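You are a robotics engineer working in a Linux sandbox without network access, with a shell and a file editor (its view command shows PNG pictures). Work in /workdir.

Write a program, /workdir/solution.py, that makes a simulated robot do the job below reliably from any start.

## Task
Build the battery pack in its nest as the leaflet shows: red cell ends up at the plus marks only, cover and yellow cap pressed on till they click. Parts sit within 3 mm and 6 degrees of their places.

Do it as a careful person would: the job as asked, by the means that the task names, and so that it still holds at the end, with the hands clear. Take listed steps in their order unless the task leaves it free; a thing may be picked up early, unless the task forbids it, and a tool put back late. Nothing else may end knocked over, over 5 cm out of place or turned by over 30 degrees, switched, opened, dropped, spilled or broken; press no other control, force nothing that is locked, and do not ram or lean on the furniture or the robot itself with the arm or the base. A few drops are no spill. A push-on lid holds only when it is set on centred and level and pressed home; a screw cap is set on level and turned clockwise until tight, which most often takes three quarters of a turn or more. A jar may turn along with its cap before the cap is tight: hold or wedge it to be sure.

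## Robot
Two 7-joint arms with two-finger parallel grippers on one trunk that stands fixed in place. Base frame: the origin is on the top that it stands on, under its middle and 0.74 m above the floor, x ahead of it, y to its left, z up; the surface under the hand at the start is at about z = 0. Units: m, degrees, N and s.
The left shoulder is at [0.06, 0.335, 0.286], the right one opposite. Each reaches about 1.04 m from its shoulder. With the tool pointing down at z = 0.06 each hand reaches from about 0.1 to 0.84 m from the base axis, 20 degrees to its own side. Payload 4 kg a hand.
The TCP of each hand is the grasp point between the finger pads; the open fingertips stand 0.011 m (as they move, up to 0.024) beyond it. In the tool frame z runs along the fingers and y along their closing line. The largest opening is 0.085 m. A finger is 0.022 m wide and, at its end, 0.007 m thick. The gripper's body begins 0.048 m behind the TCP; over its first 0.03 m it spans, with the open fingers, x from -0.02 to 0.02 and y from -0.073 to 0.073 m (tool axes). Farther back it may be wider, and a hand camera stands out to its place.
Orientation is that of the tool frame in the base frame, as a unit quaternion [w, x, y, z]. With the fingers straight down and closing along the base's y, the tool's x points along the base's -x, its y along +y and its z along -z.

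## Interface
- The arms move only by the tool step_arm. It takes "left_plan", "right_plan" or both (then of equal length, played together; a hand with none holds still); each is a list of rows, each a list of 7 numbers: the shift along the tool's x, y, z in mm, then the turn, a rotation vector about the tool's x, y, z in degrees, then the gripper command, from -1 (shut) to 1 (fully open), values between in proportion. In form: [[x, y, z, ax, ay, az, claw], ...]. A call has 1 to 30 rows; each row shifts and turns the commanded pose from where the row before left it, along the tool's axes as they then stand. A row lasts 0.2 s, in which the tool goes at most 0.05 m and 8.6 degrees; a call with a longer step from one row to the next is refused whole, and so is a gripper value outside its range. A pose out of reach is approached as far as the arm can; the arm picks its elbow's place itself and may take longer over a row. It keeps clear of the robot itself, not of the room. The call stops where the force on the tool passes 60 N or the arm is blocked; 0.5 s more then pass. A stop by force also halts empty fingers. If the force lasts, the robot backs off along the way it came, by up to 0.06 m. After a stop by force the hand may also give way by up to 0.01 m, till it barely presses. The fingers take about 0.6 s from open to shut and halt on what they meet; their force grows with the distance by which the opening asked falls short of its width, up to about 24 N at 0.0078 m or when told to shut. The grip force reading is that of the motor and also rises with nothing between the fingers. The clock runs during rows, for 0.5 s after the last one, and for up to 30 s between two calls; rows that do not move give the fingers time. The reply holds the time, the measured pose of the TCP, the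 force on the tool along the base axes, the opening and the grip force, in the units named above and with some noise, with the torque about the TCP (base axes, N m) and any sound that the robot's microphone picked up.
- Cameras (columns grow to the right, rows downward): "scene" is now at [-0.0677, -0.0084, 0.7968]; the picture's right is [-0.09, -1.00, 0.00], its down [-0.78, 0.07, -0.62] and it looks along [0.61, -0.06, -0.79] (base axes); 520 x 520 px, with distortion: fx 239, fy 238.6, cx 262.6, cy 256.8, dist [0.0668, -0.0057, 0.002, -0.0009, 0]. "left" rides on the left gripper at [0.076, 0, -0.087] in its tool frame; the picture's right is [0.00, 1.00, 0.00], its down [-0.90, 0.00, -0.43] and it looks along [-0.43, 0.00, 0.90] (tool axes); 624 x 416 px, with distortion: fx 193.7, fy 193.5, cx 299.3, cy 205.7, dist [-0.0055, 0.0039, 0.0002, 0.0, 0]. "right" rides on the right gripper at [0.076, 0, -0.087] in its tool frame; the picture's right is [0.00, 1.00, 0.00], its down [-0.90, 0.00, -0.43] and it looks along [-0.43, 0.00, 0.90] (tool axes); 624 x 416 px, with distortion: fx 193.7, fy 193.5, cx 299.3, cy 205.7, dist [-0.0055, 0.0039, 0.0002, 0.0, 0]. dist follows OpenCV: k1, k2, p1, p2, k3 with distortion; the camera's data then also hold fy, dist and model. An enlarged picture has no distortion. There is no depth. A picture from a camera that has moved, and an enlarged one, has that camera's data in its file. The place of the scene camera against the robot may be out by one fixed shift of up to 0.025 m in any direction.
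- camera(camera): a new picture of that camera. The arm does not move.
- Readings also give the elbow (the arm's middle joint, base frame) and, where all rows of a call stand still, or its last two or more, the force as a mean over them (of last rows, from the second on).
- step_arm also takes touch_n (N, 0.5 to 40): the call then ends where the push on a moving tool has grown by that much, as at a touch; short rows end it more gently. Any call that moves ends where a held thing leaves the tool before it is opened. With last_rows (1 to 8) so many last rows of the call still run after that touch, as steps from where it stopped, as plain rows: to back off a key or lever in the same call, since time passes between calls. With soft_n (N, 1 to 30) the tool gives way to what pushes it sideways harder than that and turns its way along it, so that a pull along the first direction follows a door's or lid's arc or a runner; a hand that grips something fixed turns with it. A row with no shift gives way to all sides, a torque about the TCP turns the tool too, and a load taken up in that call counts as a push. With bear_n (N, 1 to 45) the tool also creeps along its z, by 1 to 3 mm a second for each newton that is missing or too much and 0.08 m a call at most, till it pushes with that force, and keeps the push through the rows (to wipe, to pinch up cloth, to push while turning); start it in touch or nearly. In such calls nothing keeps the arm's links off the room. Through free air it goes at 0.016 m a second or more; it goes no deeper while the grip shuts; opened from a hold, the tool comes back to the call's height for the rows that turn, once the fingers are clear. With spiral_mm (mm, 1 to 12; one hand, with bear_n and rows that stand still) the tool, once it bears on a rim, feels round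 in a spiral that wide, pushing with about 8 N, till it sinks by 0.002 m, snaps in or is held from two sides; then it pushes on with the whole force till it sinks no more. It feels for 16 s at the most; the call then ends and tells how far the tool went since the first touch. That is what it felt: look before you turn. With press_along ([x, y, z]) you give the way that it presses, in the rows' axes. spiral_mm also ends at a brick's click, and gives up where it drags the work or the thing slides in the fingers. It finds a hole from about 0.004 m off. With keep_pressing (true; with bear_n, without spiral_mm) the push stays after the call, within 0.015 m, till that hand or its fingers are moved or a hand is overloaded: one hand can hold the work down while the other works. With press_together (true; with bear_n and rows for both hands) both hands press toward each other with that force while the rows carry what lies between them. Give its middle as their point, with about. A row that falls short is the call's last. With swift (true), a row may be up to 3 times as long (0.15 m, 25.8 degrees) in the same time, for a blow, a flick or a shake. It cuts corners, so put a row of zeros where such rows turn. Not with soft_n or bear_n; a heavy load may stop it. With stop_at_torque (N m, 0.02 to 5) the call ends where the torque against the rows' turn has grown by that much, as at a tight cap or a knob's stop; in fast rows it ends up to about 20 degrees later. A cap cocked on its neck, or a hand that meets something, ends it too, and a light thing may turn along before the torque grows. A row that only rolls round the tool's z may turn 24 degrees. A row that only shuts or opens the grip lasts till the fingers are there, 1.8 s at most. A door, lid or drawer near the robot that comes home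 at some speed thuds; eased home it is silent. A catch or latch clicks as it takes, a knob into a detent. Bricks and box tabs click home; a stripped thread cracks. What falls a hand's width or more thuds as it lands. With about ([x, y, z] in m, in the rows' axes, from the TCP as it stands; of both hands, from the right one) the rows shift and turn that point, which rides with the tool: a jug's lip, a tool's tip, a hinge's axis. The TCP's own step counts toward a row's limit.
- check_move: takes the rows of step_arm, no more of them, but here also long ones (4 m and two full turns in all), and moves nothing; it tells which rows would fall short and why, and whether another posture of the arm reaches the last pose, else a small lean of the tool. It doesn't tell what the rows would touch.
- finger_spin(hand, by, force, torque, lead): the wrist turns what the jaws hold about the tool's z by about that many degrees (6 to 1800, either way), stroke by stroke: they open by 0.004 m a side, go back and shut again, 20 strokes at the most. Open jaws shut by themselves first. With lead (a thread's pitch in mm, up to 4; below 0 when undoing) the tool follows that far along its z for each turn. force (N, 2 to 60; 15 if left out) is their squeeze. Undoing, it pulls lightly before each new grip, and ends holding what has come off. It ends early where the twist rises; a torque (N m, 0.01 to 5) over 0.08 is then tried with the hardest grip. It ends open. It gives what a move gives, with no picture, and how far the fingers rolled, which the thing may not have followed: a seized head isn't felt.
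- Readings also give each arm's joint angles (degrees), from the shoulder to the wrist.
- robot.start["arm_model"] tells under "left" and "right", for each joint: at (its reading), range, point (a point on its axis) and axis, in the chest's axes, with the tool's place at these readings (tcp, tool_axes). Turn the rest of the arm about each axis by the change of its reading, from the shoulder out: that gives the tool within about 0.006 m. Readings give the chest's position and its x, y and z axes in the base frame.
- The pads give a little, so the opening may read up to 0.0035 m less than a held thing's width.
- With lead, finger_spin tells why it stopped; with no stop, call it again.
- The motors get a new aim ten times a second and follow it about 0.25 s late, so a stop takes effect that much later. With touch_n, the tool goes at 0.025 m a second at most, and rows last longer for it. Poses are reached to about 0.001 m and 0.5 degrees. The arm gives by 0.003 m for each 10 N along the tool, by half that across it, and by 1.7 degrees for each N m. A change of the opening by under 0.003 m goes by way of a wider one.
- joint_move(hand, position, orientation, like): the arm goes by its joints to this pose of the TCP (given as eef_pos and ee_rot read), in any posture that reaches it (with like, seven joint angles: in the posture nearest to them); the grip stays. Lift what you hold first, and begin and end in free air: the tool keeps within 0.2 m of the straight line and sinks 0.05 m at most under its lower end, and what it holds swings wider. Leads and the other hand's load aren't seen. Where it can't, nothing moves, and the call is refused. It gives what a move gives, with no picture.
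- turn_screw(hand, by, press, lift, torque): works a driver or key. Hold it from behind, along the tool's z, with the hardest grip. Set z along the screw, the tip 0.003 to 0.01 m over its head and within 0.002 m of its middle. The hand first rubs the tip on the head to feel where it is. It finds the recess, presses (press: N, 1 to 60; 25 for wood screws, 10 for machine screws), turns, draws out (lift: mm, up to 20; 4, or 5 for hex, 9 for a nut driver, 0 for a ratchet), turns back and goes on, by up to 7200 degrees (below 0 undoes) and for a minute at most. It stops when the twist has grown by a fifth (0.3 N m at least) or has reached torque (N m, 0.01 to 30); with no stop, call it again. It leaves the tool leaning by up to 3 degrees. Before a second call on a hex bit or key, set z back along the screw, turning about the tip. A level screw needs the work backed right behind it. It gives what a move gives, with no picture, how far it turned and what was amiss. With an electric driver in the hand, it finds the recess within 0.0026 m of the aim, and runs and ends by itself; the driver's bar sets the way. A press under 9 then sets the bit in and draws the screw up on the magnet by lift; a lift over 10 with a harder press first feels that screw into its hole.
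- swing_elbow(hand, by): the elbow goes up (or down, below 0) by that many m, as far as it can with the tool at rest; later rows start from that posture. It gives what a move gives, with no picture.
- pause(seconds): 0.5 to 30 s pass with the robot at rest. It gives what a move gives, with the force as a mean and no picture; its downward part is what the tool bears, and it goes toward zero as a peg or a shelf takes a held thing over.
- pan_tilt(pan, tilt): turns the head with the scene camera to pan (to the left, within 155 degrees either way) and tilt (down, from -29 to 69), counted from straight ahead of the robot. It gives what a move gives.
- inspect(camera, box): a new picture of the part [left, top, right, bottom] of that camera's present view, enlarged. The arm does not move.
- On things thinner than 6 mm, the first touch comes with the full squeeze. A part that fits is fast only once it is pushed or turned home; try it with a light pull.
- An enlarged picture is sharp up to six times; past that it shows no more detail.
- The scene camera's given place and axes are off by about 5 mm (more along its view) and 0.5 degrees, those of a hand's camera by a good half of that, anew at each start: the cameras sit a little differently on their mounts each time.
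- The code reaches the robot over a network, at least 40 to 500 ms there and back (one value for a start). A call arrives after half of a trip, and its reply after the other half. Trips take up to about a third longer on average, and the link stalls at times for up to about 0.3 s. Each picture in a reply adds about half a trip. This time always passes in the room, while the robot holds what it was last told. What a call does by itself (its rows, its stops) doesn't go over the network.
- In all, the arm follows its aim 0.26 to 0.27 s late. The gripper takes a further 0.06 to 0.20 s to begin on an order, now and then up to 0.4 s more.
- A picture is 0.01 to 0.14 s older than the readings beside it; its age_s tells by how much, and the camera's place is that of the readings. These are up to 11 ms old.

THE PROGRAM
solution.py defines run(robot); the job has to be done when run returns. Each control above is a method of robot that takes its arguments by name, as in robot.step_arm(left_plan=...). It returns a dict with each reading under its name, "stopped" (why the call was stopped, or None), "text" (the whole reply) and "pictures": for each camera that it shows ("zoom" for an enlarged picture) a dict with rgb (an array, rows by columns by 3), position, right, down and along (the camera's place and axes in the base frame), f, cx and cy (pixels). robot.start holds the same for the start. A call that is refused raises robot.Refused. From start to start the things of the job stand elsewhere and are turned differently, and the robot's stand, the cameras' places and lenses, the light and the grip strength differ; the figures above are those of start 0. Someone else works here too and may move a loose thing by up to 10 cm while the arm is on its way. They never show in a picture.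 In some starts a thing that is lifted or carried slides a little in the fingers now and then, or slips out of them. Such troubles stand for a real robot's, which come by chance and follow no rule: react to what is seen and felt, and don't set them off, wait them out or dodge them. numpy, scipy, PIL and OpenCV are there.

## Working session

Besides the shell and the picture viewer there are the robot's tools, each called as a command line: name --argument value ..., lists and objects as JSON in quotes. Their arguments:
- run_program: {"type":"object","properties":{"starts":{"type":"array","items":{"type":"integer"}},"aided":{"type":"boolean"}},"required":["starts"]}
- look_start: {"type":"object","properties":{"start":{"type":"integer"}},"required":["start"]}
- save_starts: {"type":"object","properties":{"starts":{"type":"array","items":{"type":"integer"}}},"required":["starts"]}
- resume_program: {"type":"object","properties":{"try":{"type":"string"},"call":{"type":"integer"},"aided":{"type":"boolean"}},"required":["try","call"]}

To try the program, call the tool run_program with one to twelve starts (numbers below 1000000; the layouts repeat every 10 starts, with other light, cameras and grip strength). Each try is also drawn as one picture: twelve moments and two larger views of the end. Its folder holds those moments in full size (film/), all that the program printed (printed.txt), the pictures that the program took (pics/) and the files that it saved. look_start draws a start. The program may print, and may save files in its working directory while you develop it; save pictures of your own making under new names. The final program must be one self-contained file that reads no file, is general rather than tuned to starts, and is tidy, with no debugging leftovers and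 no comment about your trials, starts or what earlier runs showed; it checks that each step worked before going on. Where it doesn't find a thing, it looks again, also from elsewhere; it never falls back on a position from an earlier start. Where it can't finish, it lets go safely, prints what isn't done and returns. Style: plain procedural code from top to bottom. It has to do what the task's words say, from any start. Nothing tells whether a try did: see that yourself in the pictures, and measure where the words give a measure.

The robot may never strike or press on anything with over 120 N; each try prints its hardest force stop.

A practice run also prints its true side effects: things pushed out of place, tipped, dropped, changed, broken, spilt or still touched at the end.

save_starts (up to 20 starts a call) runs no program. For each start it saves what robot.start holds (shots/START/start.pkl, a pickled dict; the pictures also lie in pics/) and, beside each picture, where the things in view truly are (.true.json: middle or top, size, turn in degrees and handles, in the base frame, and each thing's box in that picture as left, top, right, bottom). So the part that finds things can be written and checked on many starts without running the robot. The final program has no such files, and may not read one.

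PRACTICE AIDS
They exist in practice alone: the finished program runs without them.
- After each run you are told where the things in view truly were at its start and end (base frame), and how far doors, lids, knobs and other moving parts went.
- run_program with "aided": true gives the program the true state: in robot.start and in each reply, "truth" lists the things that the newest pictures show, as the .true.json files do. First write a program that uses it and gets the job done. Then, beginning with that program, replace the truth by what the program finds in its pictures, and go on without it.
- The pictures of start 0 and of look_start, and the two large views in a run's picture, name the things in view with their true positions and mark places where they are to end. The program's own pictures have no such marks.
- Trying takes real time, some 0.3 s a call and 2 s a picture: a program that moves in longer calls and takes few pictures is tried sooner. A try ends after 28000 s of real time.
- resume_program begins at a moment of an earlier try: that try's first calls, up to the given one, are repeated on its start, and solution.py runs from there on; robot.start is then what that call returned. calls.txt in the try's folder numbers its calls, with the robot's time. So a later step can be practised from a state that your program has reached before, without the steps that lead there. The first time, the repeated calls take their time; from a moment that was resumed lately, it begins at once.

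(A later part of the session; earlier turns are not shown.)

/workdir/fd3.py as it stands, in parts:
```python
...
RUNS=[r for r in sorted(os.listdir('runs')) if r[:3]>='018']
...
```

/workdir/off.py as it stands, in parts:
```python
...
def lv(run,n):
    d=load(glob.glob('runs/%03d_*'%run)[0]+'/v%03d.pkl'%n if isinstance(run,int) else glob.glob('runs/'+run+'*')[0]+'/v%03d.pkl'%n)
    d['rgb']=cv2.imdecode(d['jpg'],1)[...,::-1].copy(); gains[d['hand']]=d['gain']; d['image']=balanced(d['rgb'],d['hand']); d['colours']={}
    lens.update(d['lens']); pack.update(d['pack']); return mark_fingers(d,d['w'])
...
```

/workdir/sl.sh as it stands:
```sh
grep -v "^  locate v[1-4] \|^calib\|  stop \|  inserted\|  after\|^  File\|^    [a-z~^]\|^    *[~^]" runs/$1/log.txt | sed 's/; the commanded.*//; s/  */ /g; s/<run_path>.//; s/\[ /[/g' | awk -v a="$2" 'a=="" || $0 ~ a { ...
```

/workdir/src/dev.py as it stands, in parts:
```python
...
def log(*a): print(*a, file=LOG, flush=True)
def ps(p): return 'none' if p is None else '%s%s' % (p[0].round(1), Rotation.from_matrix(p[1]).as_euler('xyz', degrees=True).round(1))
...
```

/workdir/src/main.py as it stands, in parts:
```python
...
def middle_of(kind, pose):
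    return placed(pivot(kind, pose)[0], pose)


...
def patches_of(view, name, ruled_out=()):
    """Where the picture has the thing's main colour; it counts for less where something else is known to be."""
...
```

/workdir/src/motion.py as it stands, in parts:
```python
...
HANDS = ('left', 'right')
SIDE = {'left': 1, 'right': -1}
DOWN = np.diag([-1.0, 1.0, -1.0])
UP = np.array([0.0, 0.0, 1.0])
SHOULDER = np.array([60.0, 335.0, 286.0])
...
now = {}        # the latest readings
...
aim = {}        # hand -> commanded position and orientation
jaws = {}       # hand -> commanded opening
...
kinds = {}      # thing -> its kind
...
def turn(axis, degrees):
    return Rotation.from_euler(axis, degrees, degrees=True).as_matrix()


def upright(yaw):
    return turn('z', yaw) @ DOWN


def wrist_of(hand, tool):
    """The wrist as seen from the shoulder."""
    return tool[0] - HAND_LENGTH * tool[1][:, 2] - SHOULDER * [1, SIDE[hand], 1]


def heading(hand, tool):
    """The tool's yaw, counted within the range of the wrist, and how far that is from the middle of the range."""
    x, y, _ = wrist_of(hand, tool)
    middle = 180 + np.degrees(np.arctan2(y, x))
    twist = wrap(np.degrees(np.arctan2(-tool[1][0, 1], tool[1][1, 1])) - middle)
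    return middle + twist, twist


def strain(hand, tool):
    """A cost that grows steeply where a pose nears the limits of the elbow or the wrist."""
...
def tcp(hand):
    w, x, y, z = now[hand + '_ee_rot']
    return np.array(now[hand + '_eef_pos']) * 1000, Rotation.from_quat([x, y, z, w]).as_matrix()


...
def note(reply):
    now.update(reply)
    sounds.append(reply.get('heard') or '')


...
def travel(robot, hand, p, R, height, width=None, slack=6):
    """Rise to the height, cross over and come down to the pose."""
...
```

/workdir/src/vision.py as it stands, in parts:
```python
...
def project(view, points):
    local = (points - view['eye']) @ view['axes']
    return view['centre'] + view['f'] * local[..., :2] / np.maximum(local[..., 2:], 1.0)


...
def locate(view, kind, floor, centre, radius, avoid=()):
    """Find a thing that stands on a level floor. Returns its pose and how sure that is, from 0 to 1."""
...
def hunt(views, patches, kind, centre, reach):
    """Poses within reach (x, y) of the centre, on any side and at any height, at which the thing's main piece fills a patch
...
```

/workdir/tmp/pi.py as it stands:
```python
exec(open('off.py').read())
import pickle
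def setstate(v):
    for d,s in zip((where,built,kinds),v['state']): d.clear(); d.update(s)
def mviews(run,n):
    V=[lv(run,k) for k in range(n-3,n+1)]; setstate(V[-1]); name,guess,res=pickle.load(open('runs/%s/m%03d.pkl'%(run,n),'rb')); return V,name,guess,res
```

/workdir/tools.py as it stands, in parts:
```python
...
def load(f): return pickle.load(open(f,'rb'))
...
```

```bash
cd /workdir && sed -i '1s/.*/exec(open("fd3.py").read())/' tmp/pi.py && python -c "
exec(open('tmp/pi.py').read())
for run in RUNS:
    L=[l for l in open('runs/%s/log.txt'%run) if re.match(r'  locate v[1-4] cap',l)]
    if L:
        l=max(L,key=lambda l:float(l.split()[-1])); m=re.match(r'  locate v(\d) cap \[(.*?)\]',l); v=lv(run,int(m[1])); p=project(v,np.array(m[2].split(),float)+[0,0,12]).astype(int)
        print(run,v['rgb'][p[1],p[0]],v['image'][p[1],p[0]],l.split()[-1],v['gain']*255)
V,name,g,r=mviews('020_start40',61)
k=kinds[name]
for p,s in hunt(V,[patches_of(v,name) for v in V],k,middle_of(k,g),70)[:8]: print(ps(p),middle_of(k,p),s)
"; sh sl.sh 020_start41 "" 200 200 | grep -v "^ hold.* 0\.[6-9][0-9] truth\|^ locate.* 0\.[5-9][0-9]$" | head -70
```

```text
018_start20 [255 231  79] [1.   0.93 0.34] 0.90 [1.   1.03 1.09]
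018_start21 [230 184  28] [1.1  0.91 0.14] 1.00 [1.22 1.26 1.25]
018_start22 [247 208  48] [0.97 0.87 0.21] 1.00 [1.   1.07 1.15]
018_start23 [255 214  69] [0.96 0.91 0.33] 0.58 [0.96 1.09 1.24]
018_start24 [255 240  81] [0.89 0.89 0.31] 0.86 [0.89 0.95 0.97]
018_start25 [252 205  45] [1.14 0.95 0.23] 1.00 [1.15 1.18 1.27]
018_start26 [239 211  79] [0.99 0.92 0.37] 1.00 [1.05 1.12 1.19]
018_start27 [244 209  61] [0.98 0.88 0.27] 1.00 [1.02 1.07 1.14]
018_start28 [254 236  91] [0.92 0.91 0.38] 0.94 [0.92 0.98 1.08]
018_start29 [235 201  68] [1.05 0.94 0.34] 0.83 [1.14 1.19 1.28]
019_start13 [254 235  84] [0.95 0.91 0.33] 0.56 [0.95 0.98 0.99]
019_start22 [239 200  41] [0.98 0.87 0.2 ] 1.00 [1.04 1.11 1.2 ]
019_start24 [254 216  43] [0.99 0.9  0.18] 0.68 [0.99 1.06 1.07]
019_start25 [254 224  47] [1.07 0.96 0.22] 1.00 [1.07 1.09 1.18]
019_start28 [254 235  97] [0.95 0.93 0.42] 0.79 [0.95 1.01 1.1 ]
019_start29 [238 204  71] [1.06 0.95 0.36] 0.83 [1.14 1.19 1.28]
019_start30 [228 207  77] [1.02 0.95 0.39] 1.00 [1.14 1.17 1.3 ]
019_start32 [255 232  73] [0.96 0.92 0.32] 1.00 [0.96 1.01 1.13]
019_start34 [253 223  88] [0.89 0.9  0.39] 0.74 [0.9  1.03 1.13]
019_start35 [254 239  89] [0.95 0.93 0.37] 1.00 [0.95 0.99 1.07]
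019_start36 [236 219 102] [0.92 0.93 0.47] 0.85 [0.99 1.08 1.18]
019_start38 [255 226  87] [0.95 0.9  0.37] 1.00 [0.95 1.02 1.1 ]
020_start40 [255 226  70] [1.08 0.95 0.32] 1.00 [1.08 1.07 1.15]
020_start41 [253 209  50] [1.06 0.93 0.24] 1.00 [1.07 1.13 1.22]
020_start42 [255 240  95] [0.86 0.86 0.35] 0.92 [0.86 0.92 0.95]
020_start43 [236 197  59] [1.03 0.92 0.29] 0.67 [1.11 1.19 1.26]
020_start44 [221 187  49] [1.09 0.95 0.27] 1.00 [1.26 1.3  1.37]
020_start45 [255 226  77] [0.95 0.9  0.33] 1.00 [0.95 1.01 1.09]
020_start46 [251 217  81] [1.   0.92 0.36] 1.00 [1.02 1.08 1.14]
020_start48 [255 237  75] [0.98 0.92 0.31] 1.00 [0.98 0.99 1.06]
020_start49 [232 200  61] [1.11 0.93 0.28] 0.79 [1.22 1.19 1.18]
[ 465.1 -235.3   66.2] [178.8  -0.8 171.7] [ 464.73 -234.58   33.72] 0.2892457201292625
[ 464.1 -236.4    2.2] [ -1.3  -1.  -73.7] [ 464.69 -235.6    34.73] 0.2877177987123846
[ 465.4 -235.6   66.7] [-178.6   -1.2   67.5] [ 464.95 -234.63   34.26] 0.28716147546054877
[ 465.1 -235.3   65.2] [-179.1   -1.2   93.6] [ 464.56 -234.61   32.72] 0.28595759207392785
[ 465.5 -235.    64.8] [179.9  -1.4 144.7] [ 464.84 -234.5    32.35] 0.28554901361572366
[ 464.1 -234.    -0.6] [ 1.3 -0.4 68.5] [ 464.7  -234.42   31.89] 0.28418454518729036
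[ 465.7 -235.3   65.9] [-179.9   -1.9  158.4] [ 464.68 -234.93   33.41] 0.2839043197751318
[ 465.2 -234.6   65.8] [-178.7    0.6  133.2] [ 464.94 -235.34   33.35] 0.2830771473946708
MODE build
shell call 28 t 69.6
 picked right psi 286 grip [14. 0. 33.] held [-14. 0. 32.8] w 55.9 f 25.5 lean 0
 INJECT drop shell f 0.74 row 6 12
 RETRY Trouble: the shell has left the fingers call 38
 locate v16 shell [394.5 -202.1 0. ][0. 0. 108.5] 0.33
 locate v17 shell [394.7 -202.8 0. ][0. 0. 108.7] 0.39
 locate v18 shell [395. -203.3 0. ][0. 0. 108.2] 0.33
 picked right psi 288 grip [28. 0. 33.] held [-28.3 0. 33. ] w 56.0 f 25.6 lean 0
 hold v24 [0.7 -0.1 0.4] [0.2 2. 0.3] 0.75 SLID truth-est [-0.6 24.2 4.9] tilt 6
 hold v29 [0.3 -0.1 0.2] [0.3 1. 0. ] 0.73 SLID truth-est [0.3 24.5 4.1] tilt 5
 hold v31 [0.5 -0.1 0.3] [0.2 1.4 0.1] 0.71 SLID truth-est [0.2 23.6 4.2] tilt 5
 hold v37 [0.3 -0.1 0.2] [0.3 1. -0. ] 0.69 SLID truth-est [0.2 24.1 3.4] tilt 4
 RETRY Trouble: the shell does not go in call 163
 >> call 165 270.8 heard: thud stopped in row 12 (right hand): the held thing left the tool
 locate v38 shell none 0.00
 hunt v39 shell [359.8 -64.1 32.8][-159.8 -2.1 -88.5] 0.68
 RETRY measure v43 shell [359.8 -64.1 32.8][-159.8 -2.1 -88.5] -> [362.6 -63.6 27.7][169.3 1. 90.9] tilt 169 share 0.59 truth pack shell [-0.8 -0.3 5.1] tilt 158 yaw 91.0
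 picked right psi 92 grip [-47.9 0. -0.6] held [-38.6 0. 28.8] w 57.9 f 26.0 lean 145
 >> call 188 330.2 stops so far: 1 stopped in row 24 (right hand): the arm was blocked (hand on the other arm)
 RETRY Trouble: stopped in row 24 (right hand): the arm was blocked (hand on the other arm)
 >> call 189 331.9 stops so far: 1
 >> call 190 334.1 stops so far: 2 stopped in row 6 (right hand): the arm was blocked (hand on the other arm)
 >> call 191 337.2 stops so far: 2
 RETRY set_down [514.1 359.6 201. ][-78.6 89.6 -36.1] got [0.4 -0.8 -26.3]
 >> call 192 338.7 heard: thud stops so far: 2
 >> call 193 341.4 stops so far: 2
 >> call 194 348.3 stops so far: 2
 >> call 195 351.2 stops so far: 2
 RETRY Trouble: the left hand fell short of its goal call 195
 >> call 196 352.5 stops so far: 2
 >> call 197 353.7 stops so far: 2
 RETRY Trouble: the left hand fell short of its goal call 197
 >> call 198 354.9 stops so far: 2
 >> call 199 356.8 stops so far: 2
 >> call 201 359.8 stops so far: 2
 hunt v47 shell [570.8 414.8 19. ][178.6 0.6 43.6] 0.92
 >> call 203 365.2 stops so far: 2
 >> call 205 368.8 stops so far: 2
 >> call 207 372.4 stops so far: 2
 >> call 209 376.0 stops so far: 2
 RETRY measure v51 shell [570.8 414.8 19. ][178.6 0.6 43.6] -> [569. 413.6 21.1][174.7 -0. 43.8] tilt 175 share 0.69 truth pack shell [0.3 0.2 2.9] tilt 180 yaw -136.0
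 >> call 211 386.7 stops so far: 2
 >> call 213 388.8 stops so far: 2
 >> call 214 391.5 stops so far: 2
 >> call 215 393.0 stops so far: 2
 picked left psi 224 grip [0. 0. 0.1] held [-0.4 0. -1. ] w 56.2 f 25.3 lean 180
 >> call 217 395.0 stops so far: 2
 >> call 218 397.5 stops so far: 2
 >> call 220 401.7 stops so far: 2
 RETRY set_down [520. 420. 24.][180. 0. -0.] got [0.3 -0.5 -0.2]
 >> call 221 403.2 stops so far: 2
 >> call 222 406.3 stops so far: 2
 >> call 223 409.1 stops so far: 2
 >> call 225 411.3 stops so far: 2
 >> call 226 413.8 stops so far: 2
 >> call 227 415.4 stops so far: 2
 picked left psi 180 grip [47.9 0. -0.6] held [-39.3 0. 27.7] w 55.7 f 25.4 lean 145
 >> call 229 417.4 stops so far: 2
 >> call 230 422.0 stops so far: 2
 >> call 232 426.5 stops so far: 2
 RETRY set_down [511.5 411.5 56.5][-135. -90. 0.] got [0.7 0.5 0.2]
 >> call 233 428.0 stops so far: 2
 >> call 234 430.2 stops so far: 2
 >> call 235 434.5 stops so far: 2
 >> call 237 436.7 stops so far: 2
 >> call 238 439.4 stops so far: 2
 >> call 239 440.9 stops so far: 2
 picked left psi 225 grip [50.6 0. 23.9] held [19.2 0. 52.8] w 55.9 f 25.7 lean 45
 >> call 241 442.9 stops so far: 2
```

```bash
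cd /workdir && cat > sl2.sh <<'E'
sh sl.sh $1 "$2" 2000 230 | sed 's/ stops so far: [0-9]*//' | grep -v "^ hold.* 0\.[6-9][0-9] truth\|^ hold.* 1\.00 truth\|^ locate.* 0\.[6-9][0-9]$\|^ >> call [0-9]* [0-9.]*$\|heard: snap" | sed 's/RETRY //; s/-0\. /0 /g; s/\. / /g; s/\.\]/]/g' | head -${3:-50}
E
sh sl2.sh 020_start41 "picked left psi 225" 62
```

```text
 picked left psi 225 grip [50.6 0 23.9] held [19.2 0 52.8] w 55.9 f 25.7 lean 45
 set_down [520 420 0][0 0 135] got [0.5 -0.2 1.3]
 picked left psi 135 grip [0 0 33] held [-0.1 0 33.5] w 55.3 f 25.2 lean 0
cell 1 call 261 t 483.9
 picked right psi 180 grip [0 0 74.4] held [-0.2 0 75.1] w 18.6 f 26.5 lean 0
cell 7 call 278 t 516.5
 picked right psi 180 grip [0 0 74.4] held [0.8 0 74.7] w 18.5 f 25.4 lean 0
cell 3 call 292 t 542.7
 picked right psi 180 grip [0 0 74.4] held [0.7 0 73.9] w 18.5 f 26.2 lean 0
cell 9 call 308 t 572.5
 picked right psi 180 grip [0 0 74.4] held [-0.1 0 75 ] w 18.3 f 25.8 lean 0
cell 5 call 322 t 601.1
 picked right psi 180 grip [0 0 74.4] held [0.5 0 74.6] w 18.3 f 26.2 lean 0
cell 10 call 335 t 629.3
 picked right psi 180 grip [0 0 74.4] held [0 0 73.9] w 18.1 f 26.0 lean 0
cell 6 call 351 t 661.0
 picked right psi 180 grip [0 0 76.4] held [-0.1 0 75.7] w 18.2 f 24.9 lean 0
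cell 2 call 365 t 685.9
 picked right psi 180 grip [0 0 76.4] held [0.6 0 76.7] w 18.3 f 25.5 lean 0
cell 8 call 381 t 712.9
 picked right psi 180 grip [0 0 76.4] held [0.3 0 76.4] w 18.6 f 26.0 lean 0
cell 4 call 397 t 741.0
 picked right psi 180 grip [0 0 76.4] held [0.8 0 76.6] w 18.6 f 26.0 lean 0
 INJECT drop cell 4 f 0.90 row 11 16
 >> call 404 756.2 heard: thud
 Trouble: the cell 4 has left the fingers call 404
 locate v93 minus cell none 0.00
 hunt v94 minus cell [402.9 -69.4 5.1][28 -6.9 30.8] 0.14
 hunt v98 minus cell [502.6 -18.1 8.4][-91.8 83.2 -118.2] 0.85
 measure v102 cell 4 [502.6 -18.1 8.4][-91.8 83.2 -118.2] -> [561.8 -47.7 8.8][0 -89.6 -25.7] tilt 90 share 0.91 truth pack cell [-0.5 0.6 0 ] tilt 90 yaw 64.0
 picked left psi 154 grip [17.4 0 32.5] held [33.3 0 17.5] w 17.8 f 25.6 lean 90
 set_down [584.5 -60 9 ][0 -90 0] got [-0.4 -0.2 0 ]
 picked right psi 180 grip [17.4 0 32.5] held [31.7 0 17.4] w 18.3 f 25.6 lean 90
 set_down [584.5 -60 9 ][0 -90 0] got [0.9 -0.2 0.9]
 picked right psi 179 grip [17.4 0 32.5] held [32.5 0 17 ] w 18.0 f 25.9 lean 90
 >> call 463 883.7 stopped in row 5 (right hand): the held thing left the tool
 Trouble: stopped in row 5 (right hand): the held thing left the tool
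 picked right psi 177 grip [17.4 0 32.5] held [32.5 0 17.9] w 17.9 f 25.9 lean 90
 set_down [584.5 -60 9 ][0 -90 0] got [0.3 0.2 1 ]
 picked right psi 179 grip [17.4 0 32.5] held [32.6 0 17.2] w 18.1 f 25.2 lean 90
 set_down [584.5 -60 9 ][0 -90 0] got [0.4 -0.4 0.7]
 picked right psi 180 grip [17.4 0 32.5] held [32.4 0 17.3] w 18.2 f 26.1 lean 90
 set_down [584.5 -60 9 ][0 -90 0] got [-0.5 0.7 1.1]
 picked right psi 180 grip [17.4 0 32.5] held [32 0 18.3] w 18.3 f 25.8 lean 90
 set_down [584.5 -60 9 ][0 -90 0] got [0.8 0.3 0.4]
 picked right psi 180 grip [17.4 0 32.5] held [32.6 0 16.5] w 17.9 f 25.6 lean 90
 set_down [584.5 -60 9 ][0 -90 0] got [0.1 -0.4 1.1]
 picked right psi 180 grip [17.4 0 32.5] held [32.4 0 17.5] w 18.3 f 25.9 lean 90
 set_down [584.5 -60 9 ][0 -90 0] got [-0.1 0.4 0.9]
END 532 1019.7 real 1809
```

```bash
cd /workdir && ls runs/020_start40 | grep -v "^[vm][0-9]" ; sed -n 264,272p runs/020_start40/calls.txt | cut -c1-400; sh sl2.sh 020_start43 "" 60
```

```text
calls.txt
film
film.png
log.txt
pics
printed.txt
solution.py
264 540.1 s inspect
265 543.3 s step_arm
266 543.5 s inspect
267 546.5 s step_arm
268 546.7 s inspect
269 551.7 s step_arm
270 553.0 s step_arm
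271 556.6 s step_arm
272 556.8 s inspect
MODE build
shell call 28 t 80.1
 picked right psi 281 grip [0 0 33] held [0 0 33.4] w 55.5 f 30.4 lean 0
cell 1 call 45 t 117.8
 picked right psi 180 grip [0 0 74.4] held [-0.4 0 74.8] w 18.3 f 31.1 lean 0
 Trouble: the cell 1 has left the fingers call 52
 locate v18 plus cell none 0.00
 hunt v19 plus cell [427.8 -132.4 14.8][13.9 -82.1 75.8] 0.82
 measure v23 cell 1 [427.8 -132.4 14.8][13.9 -82.1 75.8] -> [427.7 -131.7 18 ][-180 -82.2 -92.4] tilt 98 share 0.94 truth pack cell [-0.4 -0.2 -0.5] tilt 98 yaw -36.0
 picked right psi 88 grip [17.4 0 32.5] held [-32.9 0 18.2] w 17.8 f 31.3 lean 90
 INJECT drop cell 1 f 0.36 row 4 16
 Trouble: the cell 1 has left the fingers call 76
 hunt v27 plus cell [496.4 -169.6 14.1][-93.5 -14.6 76.9] 0.91
 measure v31 cell 1 [496.4 -169.6 14.1][-93.5 -14.6 76.9] -> [433.6 -153.9 9.6][180 -89.9 -13.5] tilt 90 share 0.96 truth pack cell [-0.2 -0.5 -0.6] tilt 90 yaw -103.0
 Trouble: the fingers met something beside the cell 1 call 96
 >> call 100 273.0 the right upper arm leant on something, up to 17 N
 Trouble: the fingers met something beside the cell 1 call 105
 Trouble: the fingers met something beside the cell 1 call 112
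 Trouble: the fingers met something beside the cell 1 call 120
 Trouble: the left hand fell short of its goal call 122
 Trouble: the left hand fell short of its goal call 124
 Trouble: the left hand fell short of its goal call 126
 Trouble: the fingers met something beside the cell 1 call 133
Traceback (most recent call last):
Trouble: the left hand fell short of its goal

END 135 374.9 real 579
```

View /workdir/runs/020_start43/film.png

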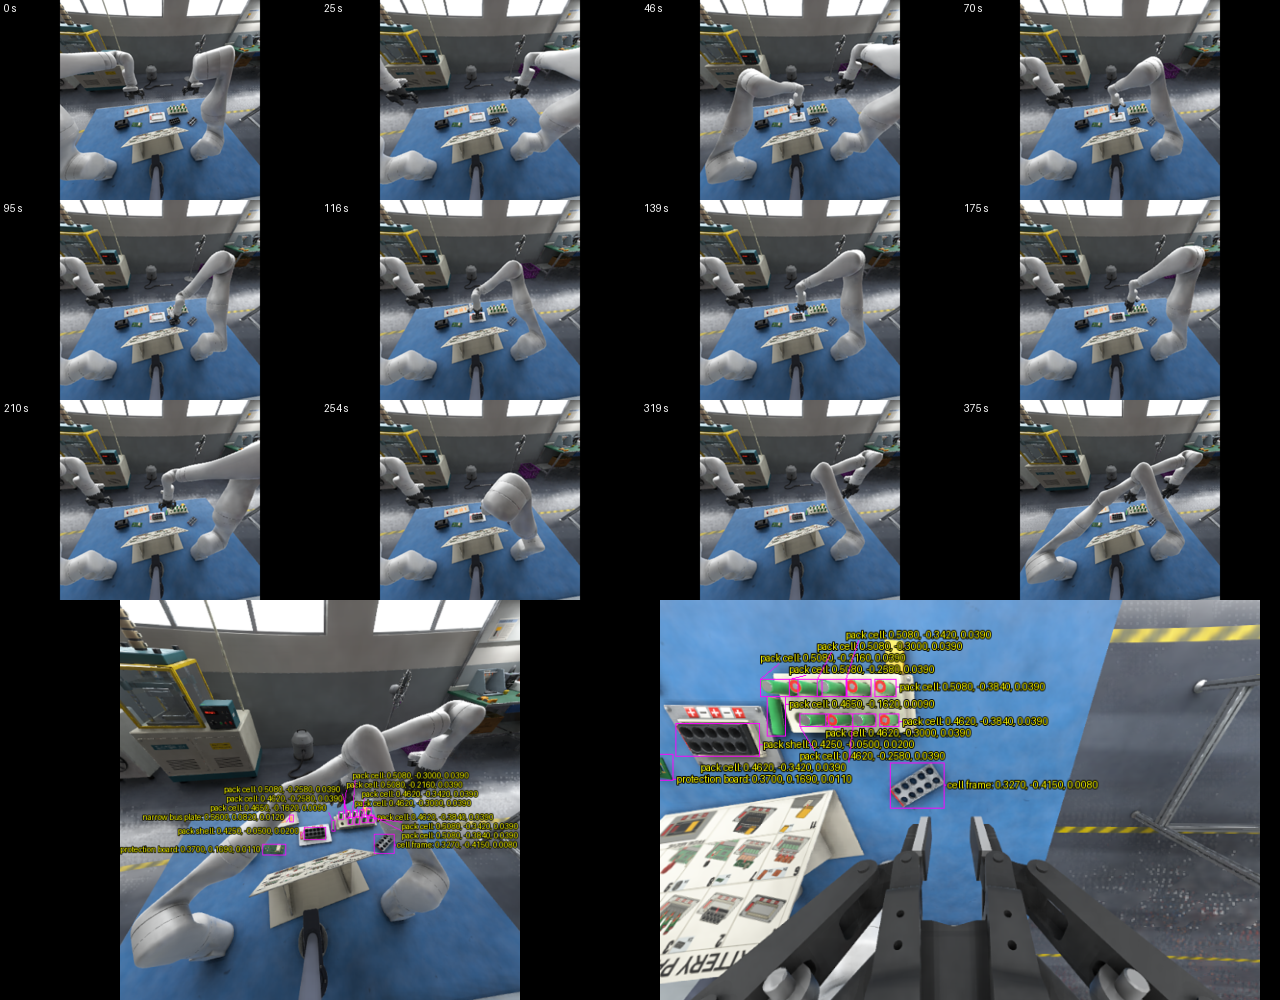

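```bash
cd /workdir && sed -n '/measure v31/,$p' runs/020_start43/log.txt | cut -c1-220 | grep -v "^  File\|^    [a-z~^]\|^    *[~^]" | head -30; grep -n "stop " runs/020_start43/log.txt | tail -8; python - <<'E'
import pickle
s=pickle.load(open('shots/0/start.pkl','rb'))
for h in ('left','right'):
    m=s['arm_model'][h]; print(h,{k:v for k,v in m.items() if k!='joints'})
    for j in m.get('joints',[]): print(j)
E
```

```text
  RETRY measure v31 cell 1 [ 496.4 -169.6   14.1][-93.5 -14.6  76.9] -> [ 433.6 -153.9    9.6][180.  -89.9 -13.5] tilt 90 share 0.96 truth pack cell [-0.2 -0.5 -0.6] tilt 90 yaw -103.0
  RETRY <run_path>.Trouble: the fingers met something beside the cell 1 call 96
    >> call 100 273.0 the right upper arm leant on something, up to 17 N
  RETRY <run_path>.Trouble: the fingers met something beside the cell 1 call 105
  RETRY <run_path>.Trouble: the fingers met something beside the cell 1 call 112
  RETRY <run_path>.Trouble: the fingers met something beside the cell 1 call 120
  RETRY <run_path>.Trouble: the left hand fell short of its goal call 122
  RETRY <run_path>.Trouble: the left hand fell short of its goal call 124
  RETRY <run_path>.Trouble: the left hand fell short of its goal call 126
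  RETRY <run_path>.Trouble: the fingers met something beside the cell 1 call 133
Traceback (most recent call last):
<run_path>.Trouble: the left hand fell short of its goal

END 135 374.9 real 579
45:    stop 96 [ 438.9 -153.7   34.3] [-0.4, 0.8, 1.5] w 0.0282
48:    stop 105 [ 464.  -166.6   33.6] [-0.2, 0.1, 2.2] w 0.0282
50:    stop 112 [ 463.9 -165.5   34.1] [0.6, 0.2, 0.9] w 0.0282
52:    stop 120 [ 462.9 -167.9   33.9] [0.4, 1.7, 0.1] w 0.0275
57:    stop 133 [ 465.7 -166.2   33.9] [-0.2, 1.3, 1.5] w 0.0275
left {'at': [-0.94, 21.82, -40.59, 86.57, 14.37, 76.93, 139.1], 'range': [[-175.0, 175.0], [-126.0, 126.0], [-175.0, 175.0], [2.0, 145.0], [-175.0, 175.0], [-117.0, 117.0], [-175.0, 175.0]], 'point': [[0.06, 0.33, -0.1283], [0.0599, 0.3354, 0.0], [0.138, 0.343, 0.1953], [0.2124, 0.3394, 0.3922], [0.3621, 0.2016, 0.3466], [0.44, 0.134, 0.3226], [0.4399, 0.1338, 0.1552]], 'axis': [[0.0, 0.0, -1.0], [-0.0164, 0.9999, 0.0], [0.3716, 0.0061, 0.9284], [0.5916, 0.7691, -0.2418], [0.7365, -0.6375, -0.2262], [0.6545, 0.7561, -0.0001], [-0.0001, -0.0001, -1.0]], 'slides': [False, False, False, False, False, False, False], 'tcp': [0.4399, 0.1338, 0.0131], 'tool_axes': [[-1.0, -0.0003, 0.0001], [-0.0003, 1.0, -0.0001], [-0.0001, -0.0001, -1.0]]}
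right {'at': [25.5, 33.58, 54.17, 84.24, -27.56, 76.14, -149.27], 'range': [[-175.0, 175.0], [-126.0, 126.0], [-175.0, 175.0], [2.0, 145.0], [-175.0, 175.0], [-117.0, 117.0], [-175.0, 175.0]], 'point': [[0.06, -0.33, -0.1283], [0.0623, -0.3349, 0.0], [0.1701, -0.2905, 0.1753], [0.2774, -0.2352, 0.3477], [0.4538, -0.3332, 0.2951], [0.5423, -0.3855, 0.2699], [0.5427, -0.3854, 0.1024]], 'axis': [[0.0, 0.0, 1.0], [-0.4305, 0.9026, 0.0], [-0.4992, -0.2381, -0.8331], [0.3577, 0.8191, -0.4485], [-0.8353, 0.4954, 0.2385], [0.5103, 0.86, 0.0009], [-0.0014, -0.0002, 1.0]], 'slides': [False, False, False, False, False, False, False], 'tcp': [0.5429, -0.3853, -0.0396], 'tool_axes': [[-1.0, -0.0008, -0.0014], [-0.0008, 1.0, 0.0002], [0.0014, 0.0002, -1.0]]}
```

```bash
cd /workdir && grep -l "leant" runs/*/log.txt; for s in 44 45; do echo "== $s"; sh sl2.sh 020_start$s "" 48; done
```

```text
runs/020_start43/log.txt
runs/020_start46/log.txt
== 44
MODE build
shell call 28 t 67.9
 picked right psi 264 grip [14 0 33] held [14 0 32.7] w 55.6 f 31.1 lean 0
cell 1 call 44 t 95.7
 picked right psi 180 grip [0 0 74.4] held [0.4 0 74.8] w 18.4 f 32.2 lean 0
cell 7 call 60 t 121.1
 picked right psi 180 grip [0 0 74.4] held [-0.2 0 74.4] w 18.1 f 31.4 lean 0
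 INJECT drop cell 7 f 0.89 row 7 12
 >> call 67 133.8 heard: thud
 Trouble: the cell 7 has left the fingers call 67
 locate v22 plus cell none 0.00
 hunt v23 plus cell [468.8 -172.9 64.4][-164.2 -6.4 50.2] 0.57
 measure v27 cell 7 [468.8 -172.9 64.4][-164.2 -6.4 50.2] -> [459.2 -158.3 0 ][0 0 -69.7] tilt 0 share 0.99 truth pack cell [-0.2 0.3 0.5] tilt 0 yaw 125.0
 locate v28 plus cell [459.5 -158.3 0 ][0 0 0] 1.00
 picked right psi 225 grip [0 0 74.4] held [-0.3 0 75.2] w 18.1 f 31.6 lean 0
cell 3 call 94 t 183.6
 picked right psi 180 grip [0 0 74.4] held [-0.2 0 74.4] w 18.7 f 32.0 lean 0
cell 9 call 110 t 212.5
 picked right psi 180 grip [0 0 74.4] held [0.2 0 74.1] w 18.4 f 32.5 lean 0
cell 5 call 125 t 240.1
 picked right psi 180 grip [0 0 74.4] held [0 0 74.5] w 18.6 f 31.1 lean 0
cell 10 call 141 t 270.4
 picked right psi 180 grip [0 0 74.4] held [-0.3 0 74 ] w 18.3 f 31.4 lean 0
cell 6 call 157 t 300.1
 picked right psi 180 grip [0 0 76.4] held [0.2 0 76.6] w 18.1 f 32.1 lean 0
cell 2 call 170 t 322.4
 picked right psi 180 grip [0 0 76.4] held [0.2 0 76 ] w 18.3 f 32.0 lean 0
cell 8 call 186 t 347.9
 picked right psi 180 grip [0 0 76.4] held [-0.3 0 76.7] w 18.4 f 31.8 lean 0
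 INJECT drop cell 8 f 0.43 row 5 15
 Trouble: the cell 8 has left the fingers call 193
 locate v50 minus cell none 0.00
 hunt v51 minus cell [477.7 -170.2 16.5][97 -4.5 103.2] 0.89
 measure v55 cell 8 [477.7 -170.2 16.5][97 -4.5 103.2] -> [541.7 -154.8 8.9][0 -89.9 10.9] tilt 90 share 0.89 truth pack cell [-0.8 -0.1 0.1] tilt 90 yaw 101.0
 Trouble: the fingers met something beside the cell 8 call 217
 Trouble: the fingers met something beside the cell 8 call 224
 Trouble: the fingers met something beside the cell 8 call 231
 Trouble: the fingers met something beside the cell 8 call 238
 Trouble: the fingers met something beside the cell 8 call 245
 Trouble: the fingers met something beside the cell 8 call 252
 Trouble: the fingers met something beside the cell 8 call 259
 Trouble: the fingers met something beside the cell 8 call 266
 Trouble: the fingers met something beside the cell 8 call 273
END 275 538.6 real 885
== 45
MODE topple
TOPPLE shell
 picked right psi 278 grip [0 0 33] held [0.1 0 31.7] w 55.5 f 23.7 lean 0
 >> call 40 109.5 heard: thud
 INJECT topple shell [0 0 -81.5][65 0 0]
shell call 41 t 113.2
 picked right psi 180 grip [0 0 33] held [-0.7 0 33.3] w 55.7 f 24.0 lean 0
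TOPPLE OK shell
TOPPLE wide plate
 picked left psi 187 grip [0 0 30.3] held [0.8 0 31.6] w 1.6 f 16.8 lean 0
 INJECT topple wide plate [0 0 -47.5][-65 0 0]
wide plate call 72 t 178.3
 locate v23 wide plate [550.7 162.3 0 ][0 0 13.2] 0.07
 hunt v24 wide plate [551.8 161.9 46.4][-120.1 2.4 0.2] 0.85
 measure v28 wide plate [551.8 161.9 46.4][-120.1 2.4 0.2] -> [551.6 166.5 11.6][0 38.5 -91.5] tilt 38 share 1.00 truth wide bus plate [0.5 9.5 -10.8] tilt 142 yaw -92.0
 Trouble: the fingers did not close on the wide plate call 89
 Trouble: the fingers did not close on the wide plate call 97
 Trouble: the left hand fell short of its goal call 101
 Trouble: the left hand fell short of its goal call 103
 Trouble: the fingers did not close on the wide plate call 109
 Trouble: the fingers did not close on the wide plate call 116
 Trouble: the left hand fell short of its goal call 120
 Trouble: the fingers did not close on the wide plate call 126
 Trouble: the left hand fell short of its goal call 130
 Trouble: the fingers did not close on the wide plate call 136
TOPPLE FAILED wide plate the wide plate could not be set in
TOPPLE cell 1
TOPPLE FAILED cell 1 the left hand fell short of its goal
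TOPPLE cap
TOPPLE FAILED cap the left hand fell short of its goal
Traceback (most recent call last):
Trouble: the left hand fell short of its goal

END 142 336.1 real 490
```

```bash
cd /workdir && grep "stop " runs/020_start44/log.txt | tail -9; for s in 48 49 46 42; do echo "== $s"; sh sl2.sh 020_start$s "" 70 | grep -v "^ picked\|INJECT\| call [0-9]* t "; done
```

```text
    stop 217 [ 511.8 -166.9   31.9] [-0.7, 1.3, 0.6] w 0.0235
    stop 224 [ 512.  -166.7   31.9] [-0.2, 0.3, 0.3] w 0.0235
    stop 231 [ 511.7 -166.8   31.9] [0.1, 0.3, 1.3] w 0.0236
    stop 238 [ 511.4 -166.9   31.9] [-1.3, -0.3, 0.1] w 0.0236
    stop 245 [ 512.  -166.7   31.8] [-0.4, 0.1, 1.2] w 0.0237
    stop 252 [ 511.7 -166.6   31.8] [0.0, -0.6, -0.9] w 0.0236
    stop 259 [ 511.1 -166.5   31.8] [0.2, 0.2, 0.3] w 0.0237
    stop 266 [ 511.4 -167.9   32.8] [0.2, -0.6, 0.6] w 0.0236
    stop 273 [ 512.6 -163.8   31.7] [-0.7, 0.7, 1.3] w 0.0276
== 48
MODE topple
TOPPLE narrow plate
 locate v13 narrow plate [561.9 69.6 4 ][0 0 112.5] 1.00
TOPPLE OK narrow plate
TOPPLE cap
TOPPLE OK cap
TOPPLE cover
 locate v28 cover none 0.00
 hunt v29 cover [226.1 300.5 0.9][-0.1 -0.4 -85.4] 0.51
 measure v33 cover [226.1 300.5 0.9][-0.1 -0.4 -85.4] -> [226.3 301.4 0 ][0 0 94.1] tilt 0 share 0.79 truth protection board [138.7 -202.4 -28 ] tilt 0 yaw 83.0
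 >> call 112 237.7 heard: thud
 locate v36 cover none 0.00
 hunt v37 cover [527.8 344.2 79 ][-170.9 72.3 -6.5] 0.24
 hunt v41 cover [531.1 292.1 42.3][-102.6 -1.1 -22.5] 0.52
 measure v45 cover [531.1 292.1 42.3][-102.6 -1.1 -22.5] -> [530.5 291.7 44.5][-104.6 -0.1 -22.6] tilt 105 share 0.83 truth wide bus plate [-27.1 -152.6 -22.7] tilt 0 yaw 113.0
 set_down [424 349 56.5][-90 90 0] got [0.4 -0.3 2.1]
 set_down [424 388 0][0 0 180] got [-0.5 -0.2 3.6]
 hold v55 [0.1 0 0 ] [0.1 0.1 0.2] 0.55 truth-est [83.3 -205.5 -67.1] tilt 0
TOPPLE OK cover
TOPPLE button
 locate v59 button none 0.00
 hunt v60 button [547.5 -11.7 13.6][-70.5 52.1 1.6] 0.71
 measure v64 button [547.5 -11.7 13.6][-70.5 52.1 1.6] -> [552.2 -4.1 4 ][0 0 74.5] tilt 0 share 0.61 truth narrow bus plate [10.8 73.1 -1 ] tilt 0 yaw 90.0
 Trouble: the fingers did not close on the button call 207
 Trouble: the fingers did not close on the button call 214
 Trouble: the fingers did not close on the button call 221
 Trouble: the fingers did not close on the button call 228
 locate v69 button [551 -3.3 4 ][0 0 74.3] 0.59
 Trouble: the fingers did not close on the button call 235
 Trouble: the fingers did not close on the button call 242
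 locate v71 button [550.6 -4.6 4 ][0 0 74.4] 0.45
 Trouble: the fingers did not close on the button call 249
 Trouble: the left hand fell short of its goal call 252
 locate v72 button [550.6 -2.7 4 ][0 0 73] 0.52
 Trouble: the fingers did not close on the button call 258
 locate v73 button [550.9 -4.1 4 ][0 0 74.1] 0.47
 Trouble: the fingers did not close on the button call 265
TOPPLE FAILED button the button could not be set in
END 268 574.4 real 973
== 49
MODE topple
TOPPLE board
 locate v15 board [436.6 326.4 0 ][0 0 126.9] 0.00
 hunt v16 board [463.1 306.3 10.6][-1.9 5.3 -179.3] 0.91
 measure v20 board [463.1 306.3 10.6][-1.9 5.3 -179.3] -> [462.7 307.1 18 ][179.4 -11 1.1] tilt 169 share 0.89 truth protection board [0.2 -0.1 -0.2] tilt 169 yaw -179.0
 set_down [448.2 348.2 52 ][-135 -90 0] got [-0.2 0 -0.1]
 hunt v25 board [488.2 388.6 17.5][171.1 6.3 -135 ] 0.91
 measure v29 board [488.2 388.6 17.5][171.1 6.3 -135 ] -> [487.6 387.7 17.7][-179.6 10.9 -134.9] tilt 169 share 0.88 truth protection board [-0.2 -0.1 0.1] tilt 169 yaw -135.0
 set_down [509 356 52][0 90 0] got [0.2 0.1 -0.5]
 hunt v34 board [566 357.4 16.9][165.7 -5 -0.9] 0.88
 measure v38 board [566 357.4 16.9][165.7 -5 -0.9] -> [565.2 356.1 17.7][179.8 -10.9 0 ] tilt 169 share 1.00 truth protection board [-0.2 0 0.1] tilt 169 yaw -180.0
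 set_down [512.2 348.2 52 ][-135 -90 0] got [-0.2 -0.3 -0.5]
 hunt v43 board [551.9 389.1 15.1][-179 6.5 -135.4] 0.90
 measure v47 board [551.9 389.1 15.1][-179 6.5 -135.4] -> [551.3 387.9 17.9][180 11.1 -134.6] tilt 169 share 1.00 truth protection board [0.2 -0.4 -0.1] tilt 169 yaw -135.0
 set_down [512.2 348.2 52 ][-45 90 0] got [0.3 0 0.1]
 hunt v52 board [553.4 389.5 17.6][179.2 2.1 -135.5] 0.89
 measure v56 board [553.4 389.5 17.6][179.2 2.1 -135.5] -> [552.8 388.4 17.8][-179.7 10.9 -135.3] tilt 169 share 0.89 truth protection board [-0.4 0.2 0 ] tilt 169 yaw -135.0
 set_down [512.2 348.2 52 ][-45 90 0] got [-0.2 1 -0.7]
 hunt v61 board [551.5 389.2 13.5][5.2 -7.6 44.5] 0.90
 measure v65 board [551.5 389.2 13.5][5.2 -7.6 44.5] -> [550.9 388 18.1][179.4 -11 45.1] tilt 169 share 0.90 truth protection board [-0.5 -0.4 -0.3] tilt 169 yaw -135.0
 set_down [512.2 348.2 52 ][-135 -90 0] got [-0.1 -0.2 0.2]
 hunt v70 board [553 388.1 13.6][4.5 -8.2 44 ] 0.93
 measure v74 board [553 388.1 13.6][4.5 -8.2 44 ] -> [552.5 387.1 17.7][179.8 -11.1 44.6] tilt 169 share 0.93 truth protection board [0 0.4 0.1] tilt 169 yaw -135.0
 set_down [512.2 348.2 52 ][-135 -90 0] got [-0.2 0.3 -0.6]
 hunt v79 board [552.7 389.8 17.2][175.3 3.8 -135.5] 0.91
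 measure v83 board [552.7 389.8 17.2][175.3 3.8 -135.5] -> [552.4 388.4 18 ][179.5 11.1 -135.1] tilt 169 share 1.00 truth protection board [0.2 0 -0.2] tilt 169 yaw -135.0
 set_down [512.2 348.2 52 ][-45 90 0] got [-0.3 0.3 0.3]
 hunt v88 board [552 388.4 18.3][171 -8.5 44.8] 0.90
 measure v92 board [552 388.4 18.3][171 -8.5 44.8] -> [552.7 388 17.7][180 -11 44.9] tilt 169 share 1.00 truth protection board [-0.2 0.5 0.1] tilt 169 yaw -135.0
 set_down [512.2 348.2 52 ][-135 -90 0] got [-0.1 0.3 -0.2]
 hunt v97 board [551.6 389.3 14.6][9.1 9.9 -135.2] 0.90
 measure v101 board [551.6 389.3 14.6][9.1 9.9 -135.2] -> [551.7 388.4 17.8][179.6 11 -134.9] tilt 169 share 1.00 truth protection board [-0.1 0 0 ] tilt 169 yaw -135.0
 set_down [512.2 348.2 52 ][-45 90 0] got [-0.1 0.5 -0.2]
TOPPLE FAILED board the board could not be set in
TOPPLE cover
TOPPLE FAILED cover the left hand fell short of its goal
TOPPLE spring
TOPPLE OK spring
TOPPLE cap
 locate v115 cap none 0.00
 hunt v116 cap [551 -122.3 5.5][5.2 -7.7 90.3] 0.82
 measure v120 cap [551 -122.3 5.5][5.2 -7.7 90.3] -> [552 -122.6 0 ][0 0 90.1] tilt 0 share 1.00 truth narrow bus plate [-48 118.6 5.8] tilt 0 yaw 85.0
 Trouble: the left hand fell short of its goal call 337
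 Trouble: the left hand fell short of its goal call 339
 Trouble: the left hand fell short of its goal call 341
 locate v121 cap [551.9 -123.5 0 ][0 0 90] 0.56
TOPPLE OK cap
END 358 939.2 real 1509
== 46
MODE topple
TOPPLE frame
TOPPLE OK frame
TOPPLE button
 locate v22 button none 0.00
 hunt v23 button [515.7 54 8.8][-12.9 -87.7 2.9] 0.77
 measure v27 button [515.7 54 8.8][-12.9 -87.7 2.9] -> [506.8 54.8 0 ][0 0 169.9] tilt 0 share 0.93 truth pack cell [1.2 -170.8 30 ] tilt 180 yaw 90.0
TOPPLE OK button
TOPPLE spring
 >> call 107 233.9 the left forearm leant on something, up to 31 N hardest press of base, trunk or arm so far: 43 N stopped in row 13 (left hand): the arm was blocked (upper arm on something outside)
 >> call 108 235.7 hardest press of base, trunk or arm so far: 43 N
 >> call 109 239.8 hardest press of base, trunk or arm so far: 43 N
 >> call 110 241.7 hardest press of base, trunk or arm so far: 43 N
 >> call 112 245.7 hardest press of base, trunk or arm so far: 43 N
 >> call 114 247.8 hardest press of base, trunk or arm so far: 43 N
 >> call 115 249.7 hardest press of base, trunk or arm so far: 43 N
 >> call 116 251.4 hardest press of base, trunk or arm so far: 43 N
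 >> call 118 253.5 hardest press of base, trunk or arm so far: 43 N
 >> call 119 258.5 hardest press of base, trunk or arm so far: 43 N
 >> call 121 261.6 hardest press of base, trunk or arm so far: 43 N
 >> call 122 263.4 hardest press of base, trunk or arm so far: 43 N
 >> call 123 264.9 hardest press of base, trunk or arm so far: 43 N
 >> call 124 266.8 hardest press of base, trunk or arm so far: 43 N
TOPPLE OK spring
TOPPLE shell
 >> call 126 272.3 hardest press of base, trunk or arm so far: 43 N
 >> call 127 276.0 hardest press of base, trunk or arm so far: 43 N
 >> call 129 278.1 hardest press of base, trunk or arm so far: 43 N
 >> call 131 280.3 hardest press of base, trunk or arm so far: 43 N
 >> call 132 282.2 hardest press of base, trunk or arm so far: 43 N
 >> call 133 283.9 hardest press of base, trunk or arm so far: 43 N
 >> call 135 286.1 hardest press of base, trunk or arm so far: 43 N
 >> call 136 290.4 hardest press of base, trunk or arm so far: 43 N
 >> call 137 294.0 hardest press of base, trunk or arm so far: 43 N
 >> call 138 295.7 hardest press of base, trunk or arm so far: 43 N
 >> call 139 299.2 hardest press of base, trunk or arm so far: 43 N
 >> call 140 301.6 hardest press of base, trunk or arm so far: 43 N
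 >> call 142 304.2 hardest press of base, trunk or arm so far: 43 N
 >> call 144 306.4 hardest press of base, trunk or arm so far: 43 N
 >> call 145 308.4 hardest press of base, trunk or arm so far: 43 N
 >> call 146 309.9 hardest press of base, trunk or arm so far: 43 N
 >> call 148 311.9 hardest press of base, trunk or arm so far: 43 N
 >> call 149 316.7 hardest press of base, trunk or arm so far: 43 N
 >> call 151 320.4 hardest press of base, trunk or arm so far: 43 N
 >> call 152 321.6 hardest press of base, trunk or arm so far: 43 N
 >> call 153 322.9 hardest press of base, trunk or arm so far: 43 N
 >> call 155 325.2 hardest press of base, trunk or arm so far: 43 N
 >> call 156 326.6 hardest press of base, trunk or arm so far: 43 N
 >> call 157 327.9 hardest press of base, trunk or arm so far: 43 N
 >> call 158 329.2 hardest press of base, trunk or arm so far: 43 N
 >> call 159 330.8 hardest press of base, trunk or arm so far: 43 N
 >> call 160 332.5 hardest press of base, trunk or arm so far: 43 N
 >> call 161 334.4 hardest press of base, trunk or arm so far: 43 N
TOPPLE OK shell
== 42
MODE topple
TOPPLE frame
 locate v15 frame none 0.00
 hunt v16 frame [565.2 -585.4 21.3][-171.2 0.5 134.2] 0.73
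 measure v20 frame [565.2 -585.4 21.3][-171.2 0.5 134.2] -> [565.6 -587 0 ][0 0 134.6] tilt 0 share 0.93 truth cell frame [0.4 0 0 ] tilt 0 yaw 135.0
TOPPLE OK frame
TOPPLE shell
 locate v28 shell [548.6 -549.7 0 ][0 0 167.5] 0.14
 hunt v29 shell [589.7 -561.3 2.5][5.1 1.5 167.7] 0.72
 measure v33 shell [589.7 -561.3 2.5][5.1 1.5 167.7] -> [589.6 -560 0 ][0 0 -12.5] tilt 0 share 0.54 truth pack shell [0.4 0 0 ] tilt 0 yaw -12.0
TOPPLE OK shell
TOPPLE narrow plate
 locate v38 narrow plate [472.3 158.9 4 ][0 0 71.6] 1.00
TOPPLE OK narrow plate
TOPPLE wide plate
TOPPLE OK wide plate
END 170 353.0 real 613
```

```bash
cd /workdir && cp -r src tmp/src_020 && cat > src/t5.py <<'E'

def run(robot):
    np.set_printoptions(suppress=True, precision=0, linewidth=200)
    note(robot.start); F=open('log.txt','w')
    def show(tag,hand):
        tool=tcp(hand); w=wrist_of(hand,tool); span=np.linalg.norm(w); along=w/span; across=UP-along*along[2]; across/=np.linalg.norm(across)
        e=np.array(now[hand+'_elbow'])*1000-SHOULDER*[1,SIDE[hand],1]
        sw=np.degrees(np.arctan2(e@np.cross(along,across),e@across))
        print(tag,hand,'t %.0f'%now['clock'],'J',np.array(now[hand+'_joint angles']),'swivel %.0f'%sw,'elbow',np.array(now[hand+'_elbow'])*1000,'twist %.0f strain %.0f span %.0f'%(heading(hand,tool)[1],strain(hand,tool),span),file=F,flush=True)
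        ex=[l for l in now['text'].split('\n') if not l.startswith(('left', 'right', 'clock', 'chest', 'head ', 'truth')) and 'as much as was asked' not in l]
        if ex: print('   >>',ex,file=F,flush=True)
    def go(tag,hand,p,R):
        try: travel(robot,hand,np.array(p,float),R,p[2])
        except Trouble as t: tag+=' '+str(t)
        show(tag,hand)
    for hand in HANDS:
        note(robot.joint_move(hand=hand, position=[0.42, 0.44 * SIDE[hand], 0.33], orientation=[0, 1, 0, 0], like=[20, 25, 0, 85, 0, 70, -20]))
        aim[hand] = tcp(hand); jaws[hand]=85; show('home',hand)
    hand='right'
    for p in ((460,-160,150),(460,-507,150),(310,-335,150)):
        for sw in (0,-130,-43,43,130,0):
            y,t=heading(hand,(np.array(p,float),DOWN)); go('swing %d'%sw,hand,p,upright(y-t+sw))
    note(robot.swing_elbow(hand=hand,by=0.3)); aim[hand]=tcp(hand); show('up',hand)
    p=(540,-200,170)
    for az in (0,90,180,270):
      for s in (0,180):
        R=turn('z',az)@turn('y',45)@upright(s)
        go('level',hand,p,upright(az+s))
        go('lean az %d s %d'%(az,s),hand,p,R)
        note(robot.swing_elbow(hand=hand,by=0.3)); show('  up',hand)
E
cat src/motion.py src/vision.py src/t5.py > solution.py
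```

```text
(no output)
```

run_program --starts '[0]'

```text
start 0: the program ran to its end; ended at 168 s after 45 calls; force stops 0; side effects: none; picture: runs/021_start0/film.png
truly, at the start (base frame, m): pack shell middle [0.387, -0.227, 0.012], turned 84.0 degrees; pack cell middle [0.462, -0.216, 0.039], turned 90.0 degrees; pack cell middle [0.462, -0.3, 0.039], turned 90.0 degrees; pack cell middle [0.462, -0.258, 0.039], turned 90.0 degrees; pack cell middle [0.462, -0.342, 0.039], turned 90.0 degrees; pack cell middle [0.462, -0.384, 0.039], turned 90.0 degrees; pack cell middle [0.508, -0.258, 0.039], turned 90.0 degrees; pack cell middle [0.508, -0.216, 0.039], turned 90.0 degrees; pack cell middle [0.508, -0.3, 0.039], turned 90.0 degrees; pack cell middle [0.508, -0.342, 0.039], turned 90.0 degrees; pack cell middle [0.508, -0.384, 0.039], turned 90.0 degrees; cell frame middle [0.355, -0.433, 0.008], turned 55.0 degrees; narrow bus plate middle [0.524, 0.086, 0.012], turned 86.0 degrees; wide bus plate middle [0.528, 0.138, 0.012], turned 86.0 degrees; wide bus plate middle [0.532, 0.198, 0.012], turned 86.0 degrees; protection board middle [0.4, 0.163, 0.011], turned 76.0 degrees
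truly, at the end (base frame, m): pack shell middle [0.387, -0.227, 0.012], turned 84.0 degrees; pack cell middle [0.462, -0.216, 0.039], turned 90.0 degrees; pack cell middle [0.462, -0.3, 0.039], turned 90.0 degrees; pack cell middle [0.462, -0.258, 0.039], turned 90.0 degrees; pack cell middle [0.462, -0.342, 0.039], turned 90.0 degrees; pack cell middle [0.462, -0.384, 0.039], turned 90.0 degrees; pack cell middle [0.508, -0.258, 0.039], turned 90.0 degrees; pack cell middle [0.508, -0.216, 0.039], turned 90.0 degrees; pack cell middle [0.508, -0.3, 0.039], turned 90.0 degrees; pack cell middle [0.508, -0.342, 0.039], turned 90.0 degrees; pack cell middle [0.508, -0.384, 0.039], turned 90.0 degrees; cell frame middle [0.355, -0.433, 0.008], turned 55.0 degrees; narrow bus plate middle [0.524, 0.086, 0.012], turned 86.0 degrees; wide bus plate middle [0.528, 0.138, 0.012], turned 86.0 degrees; wide bus plate middle [0.532, 0.198, 0.012], turned 86.0 degrees; protection board middle [0.4, 0.163, 0.011], turned 76.0 degrees
```

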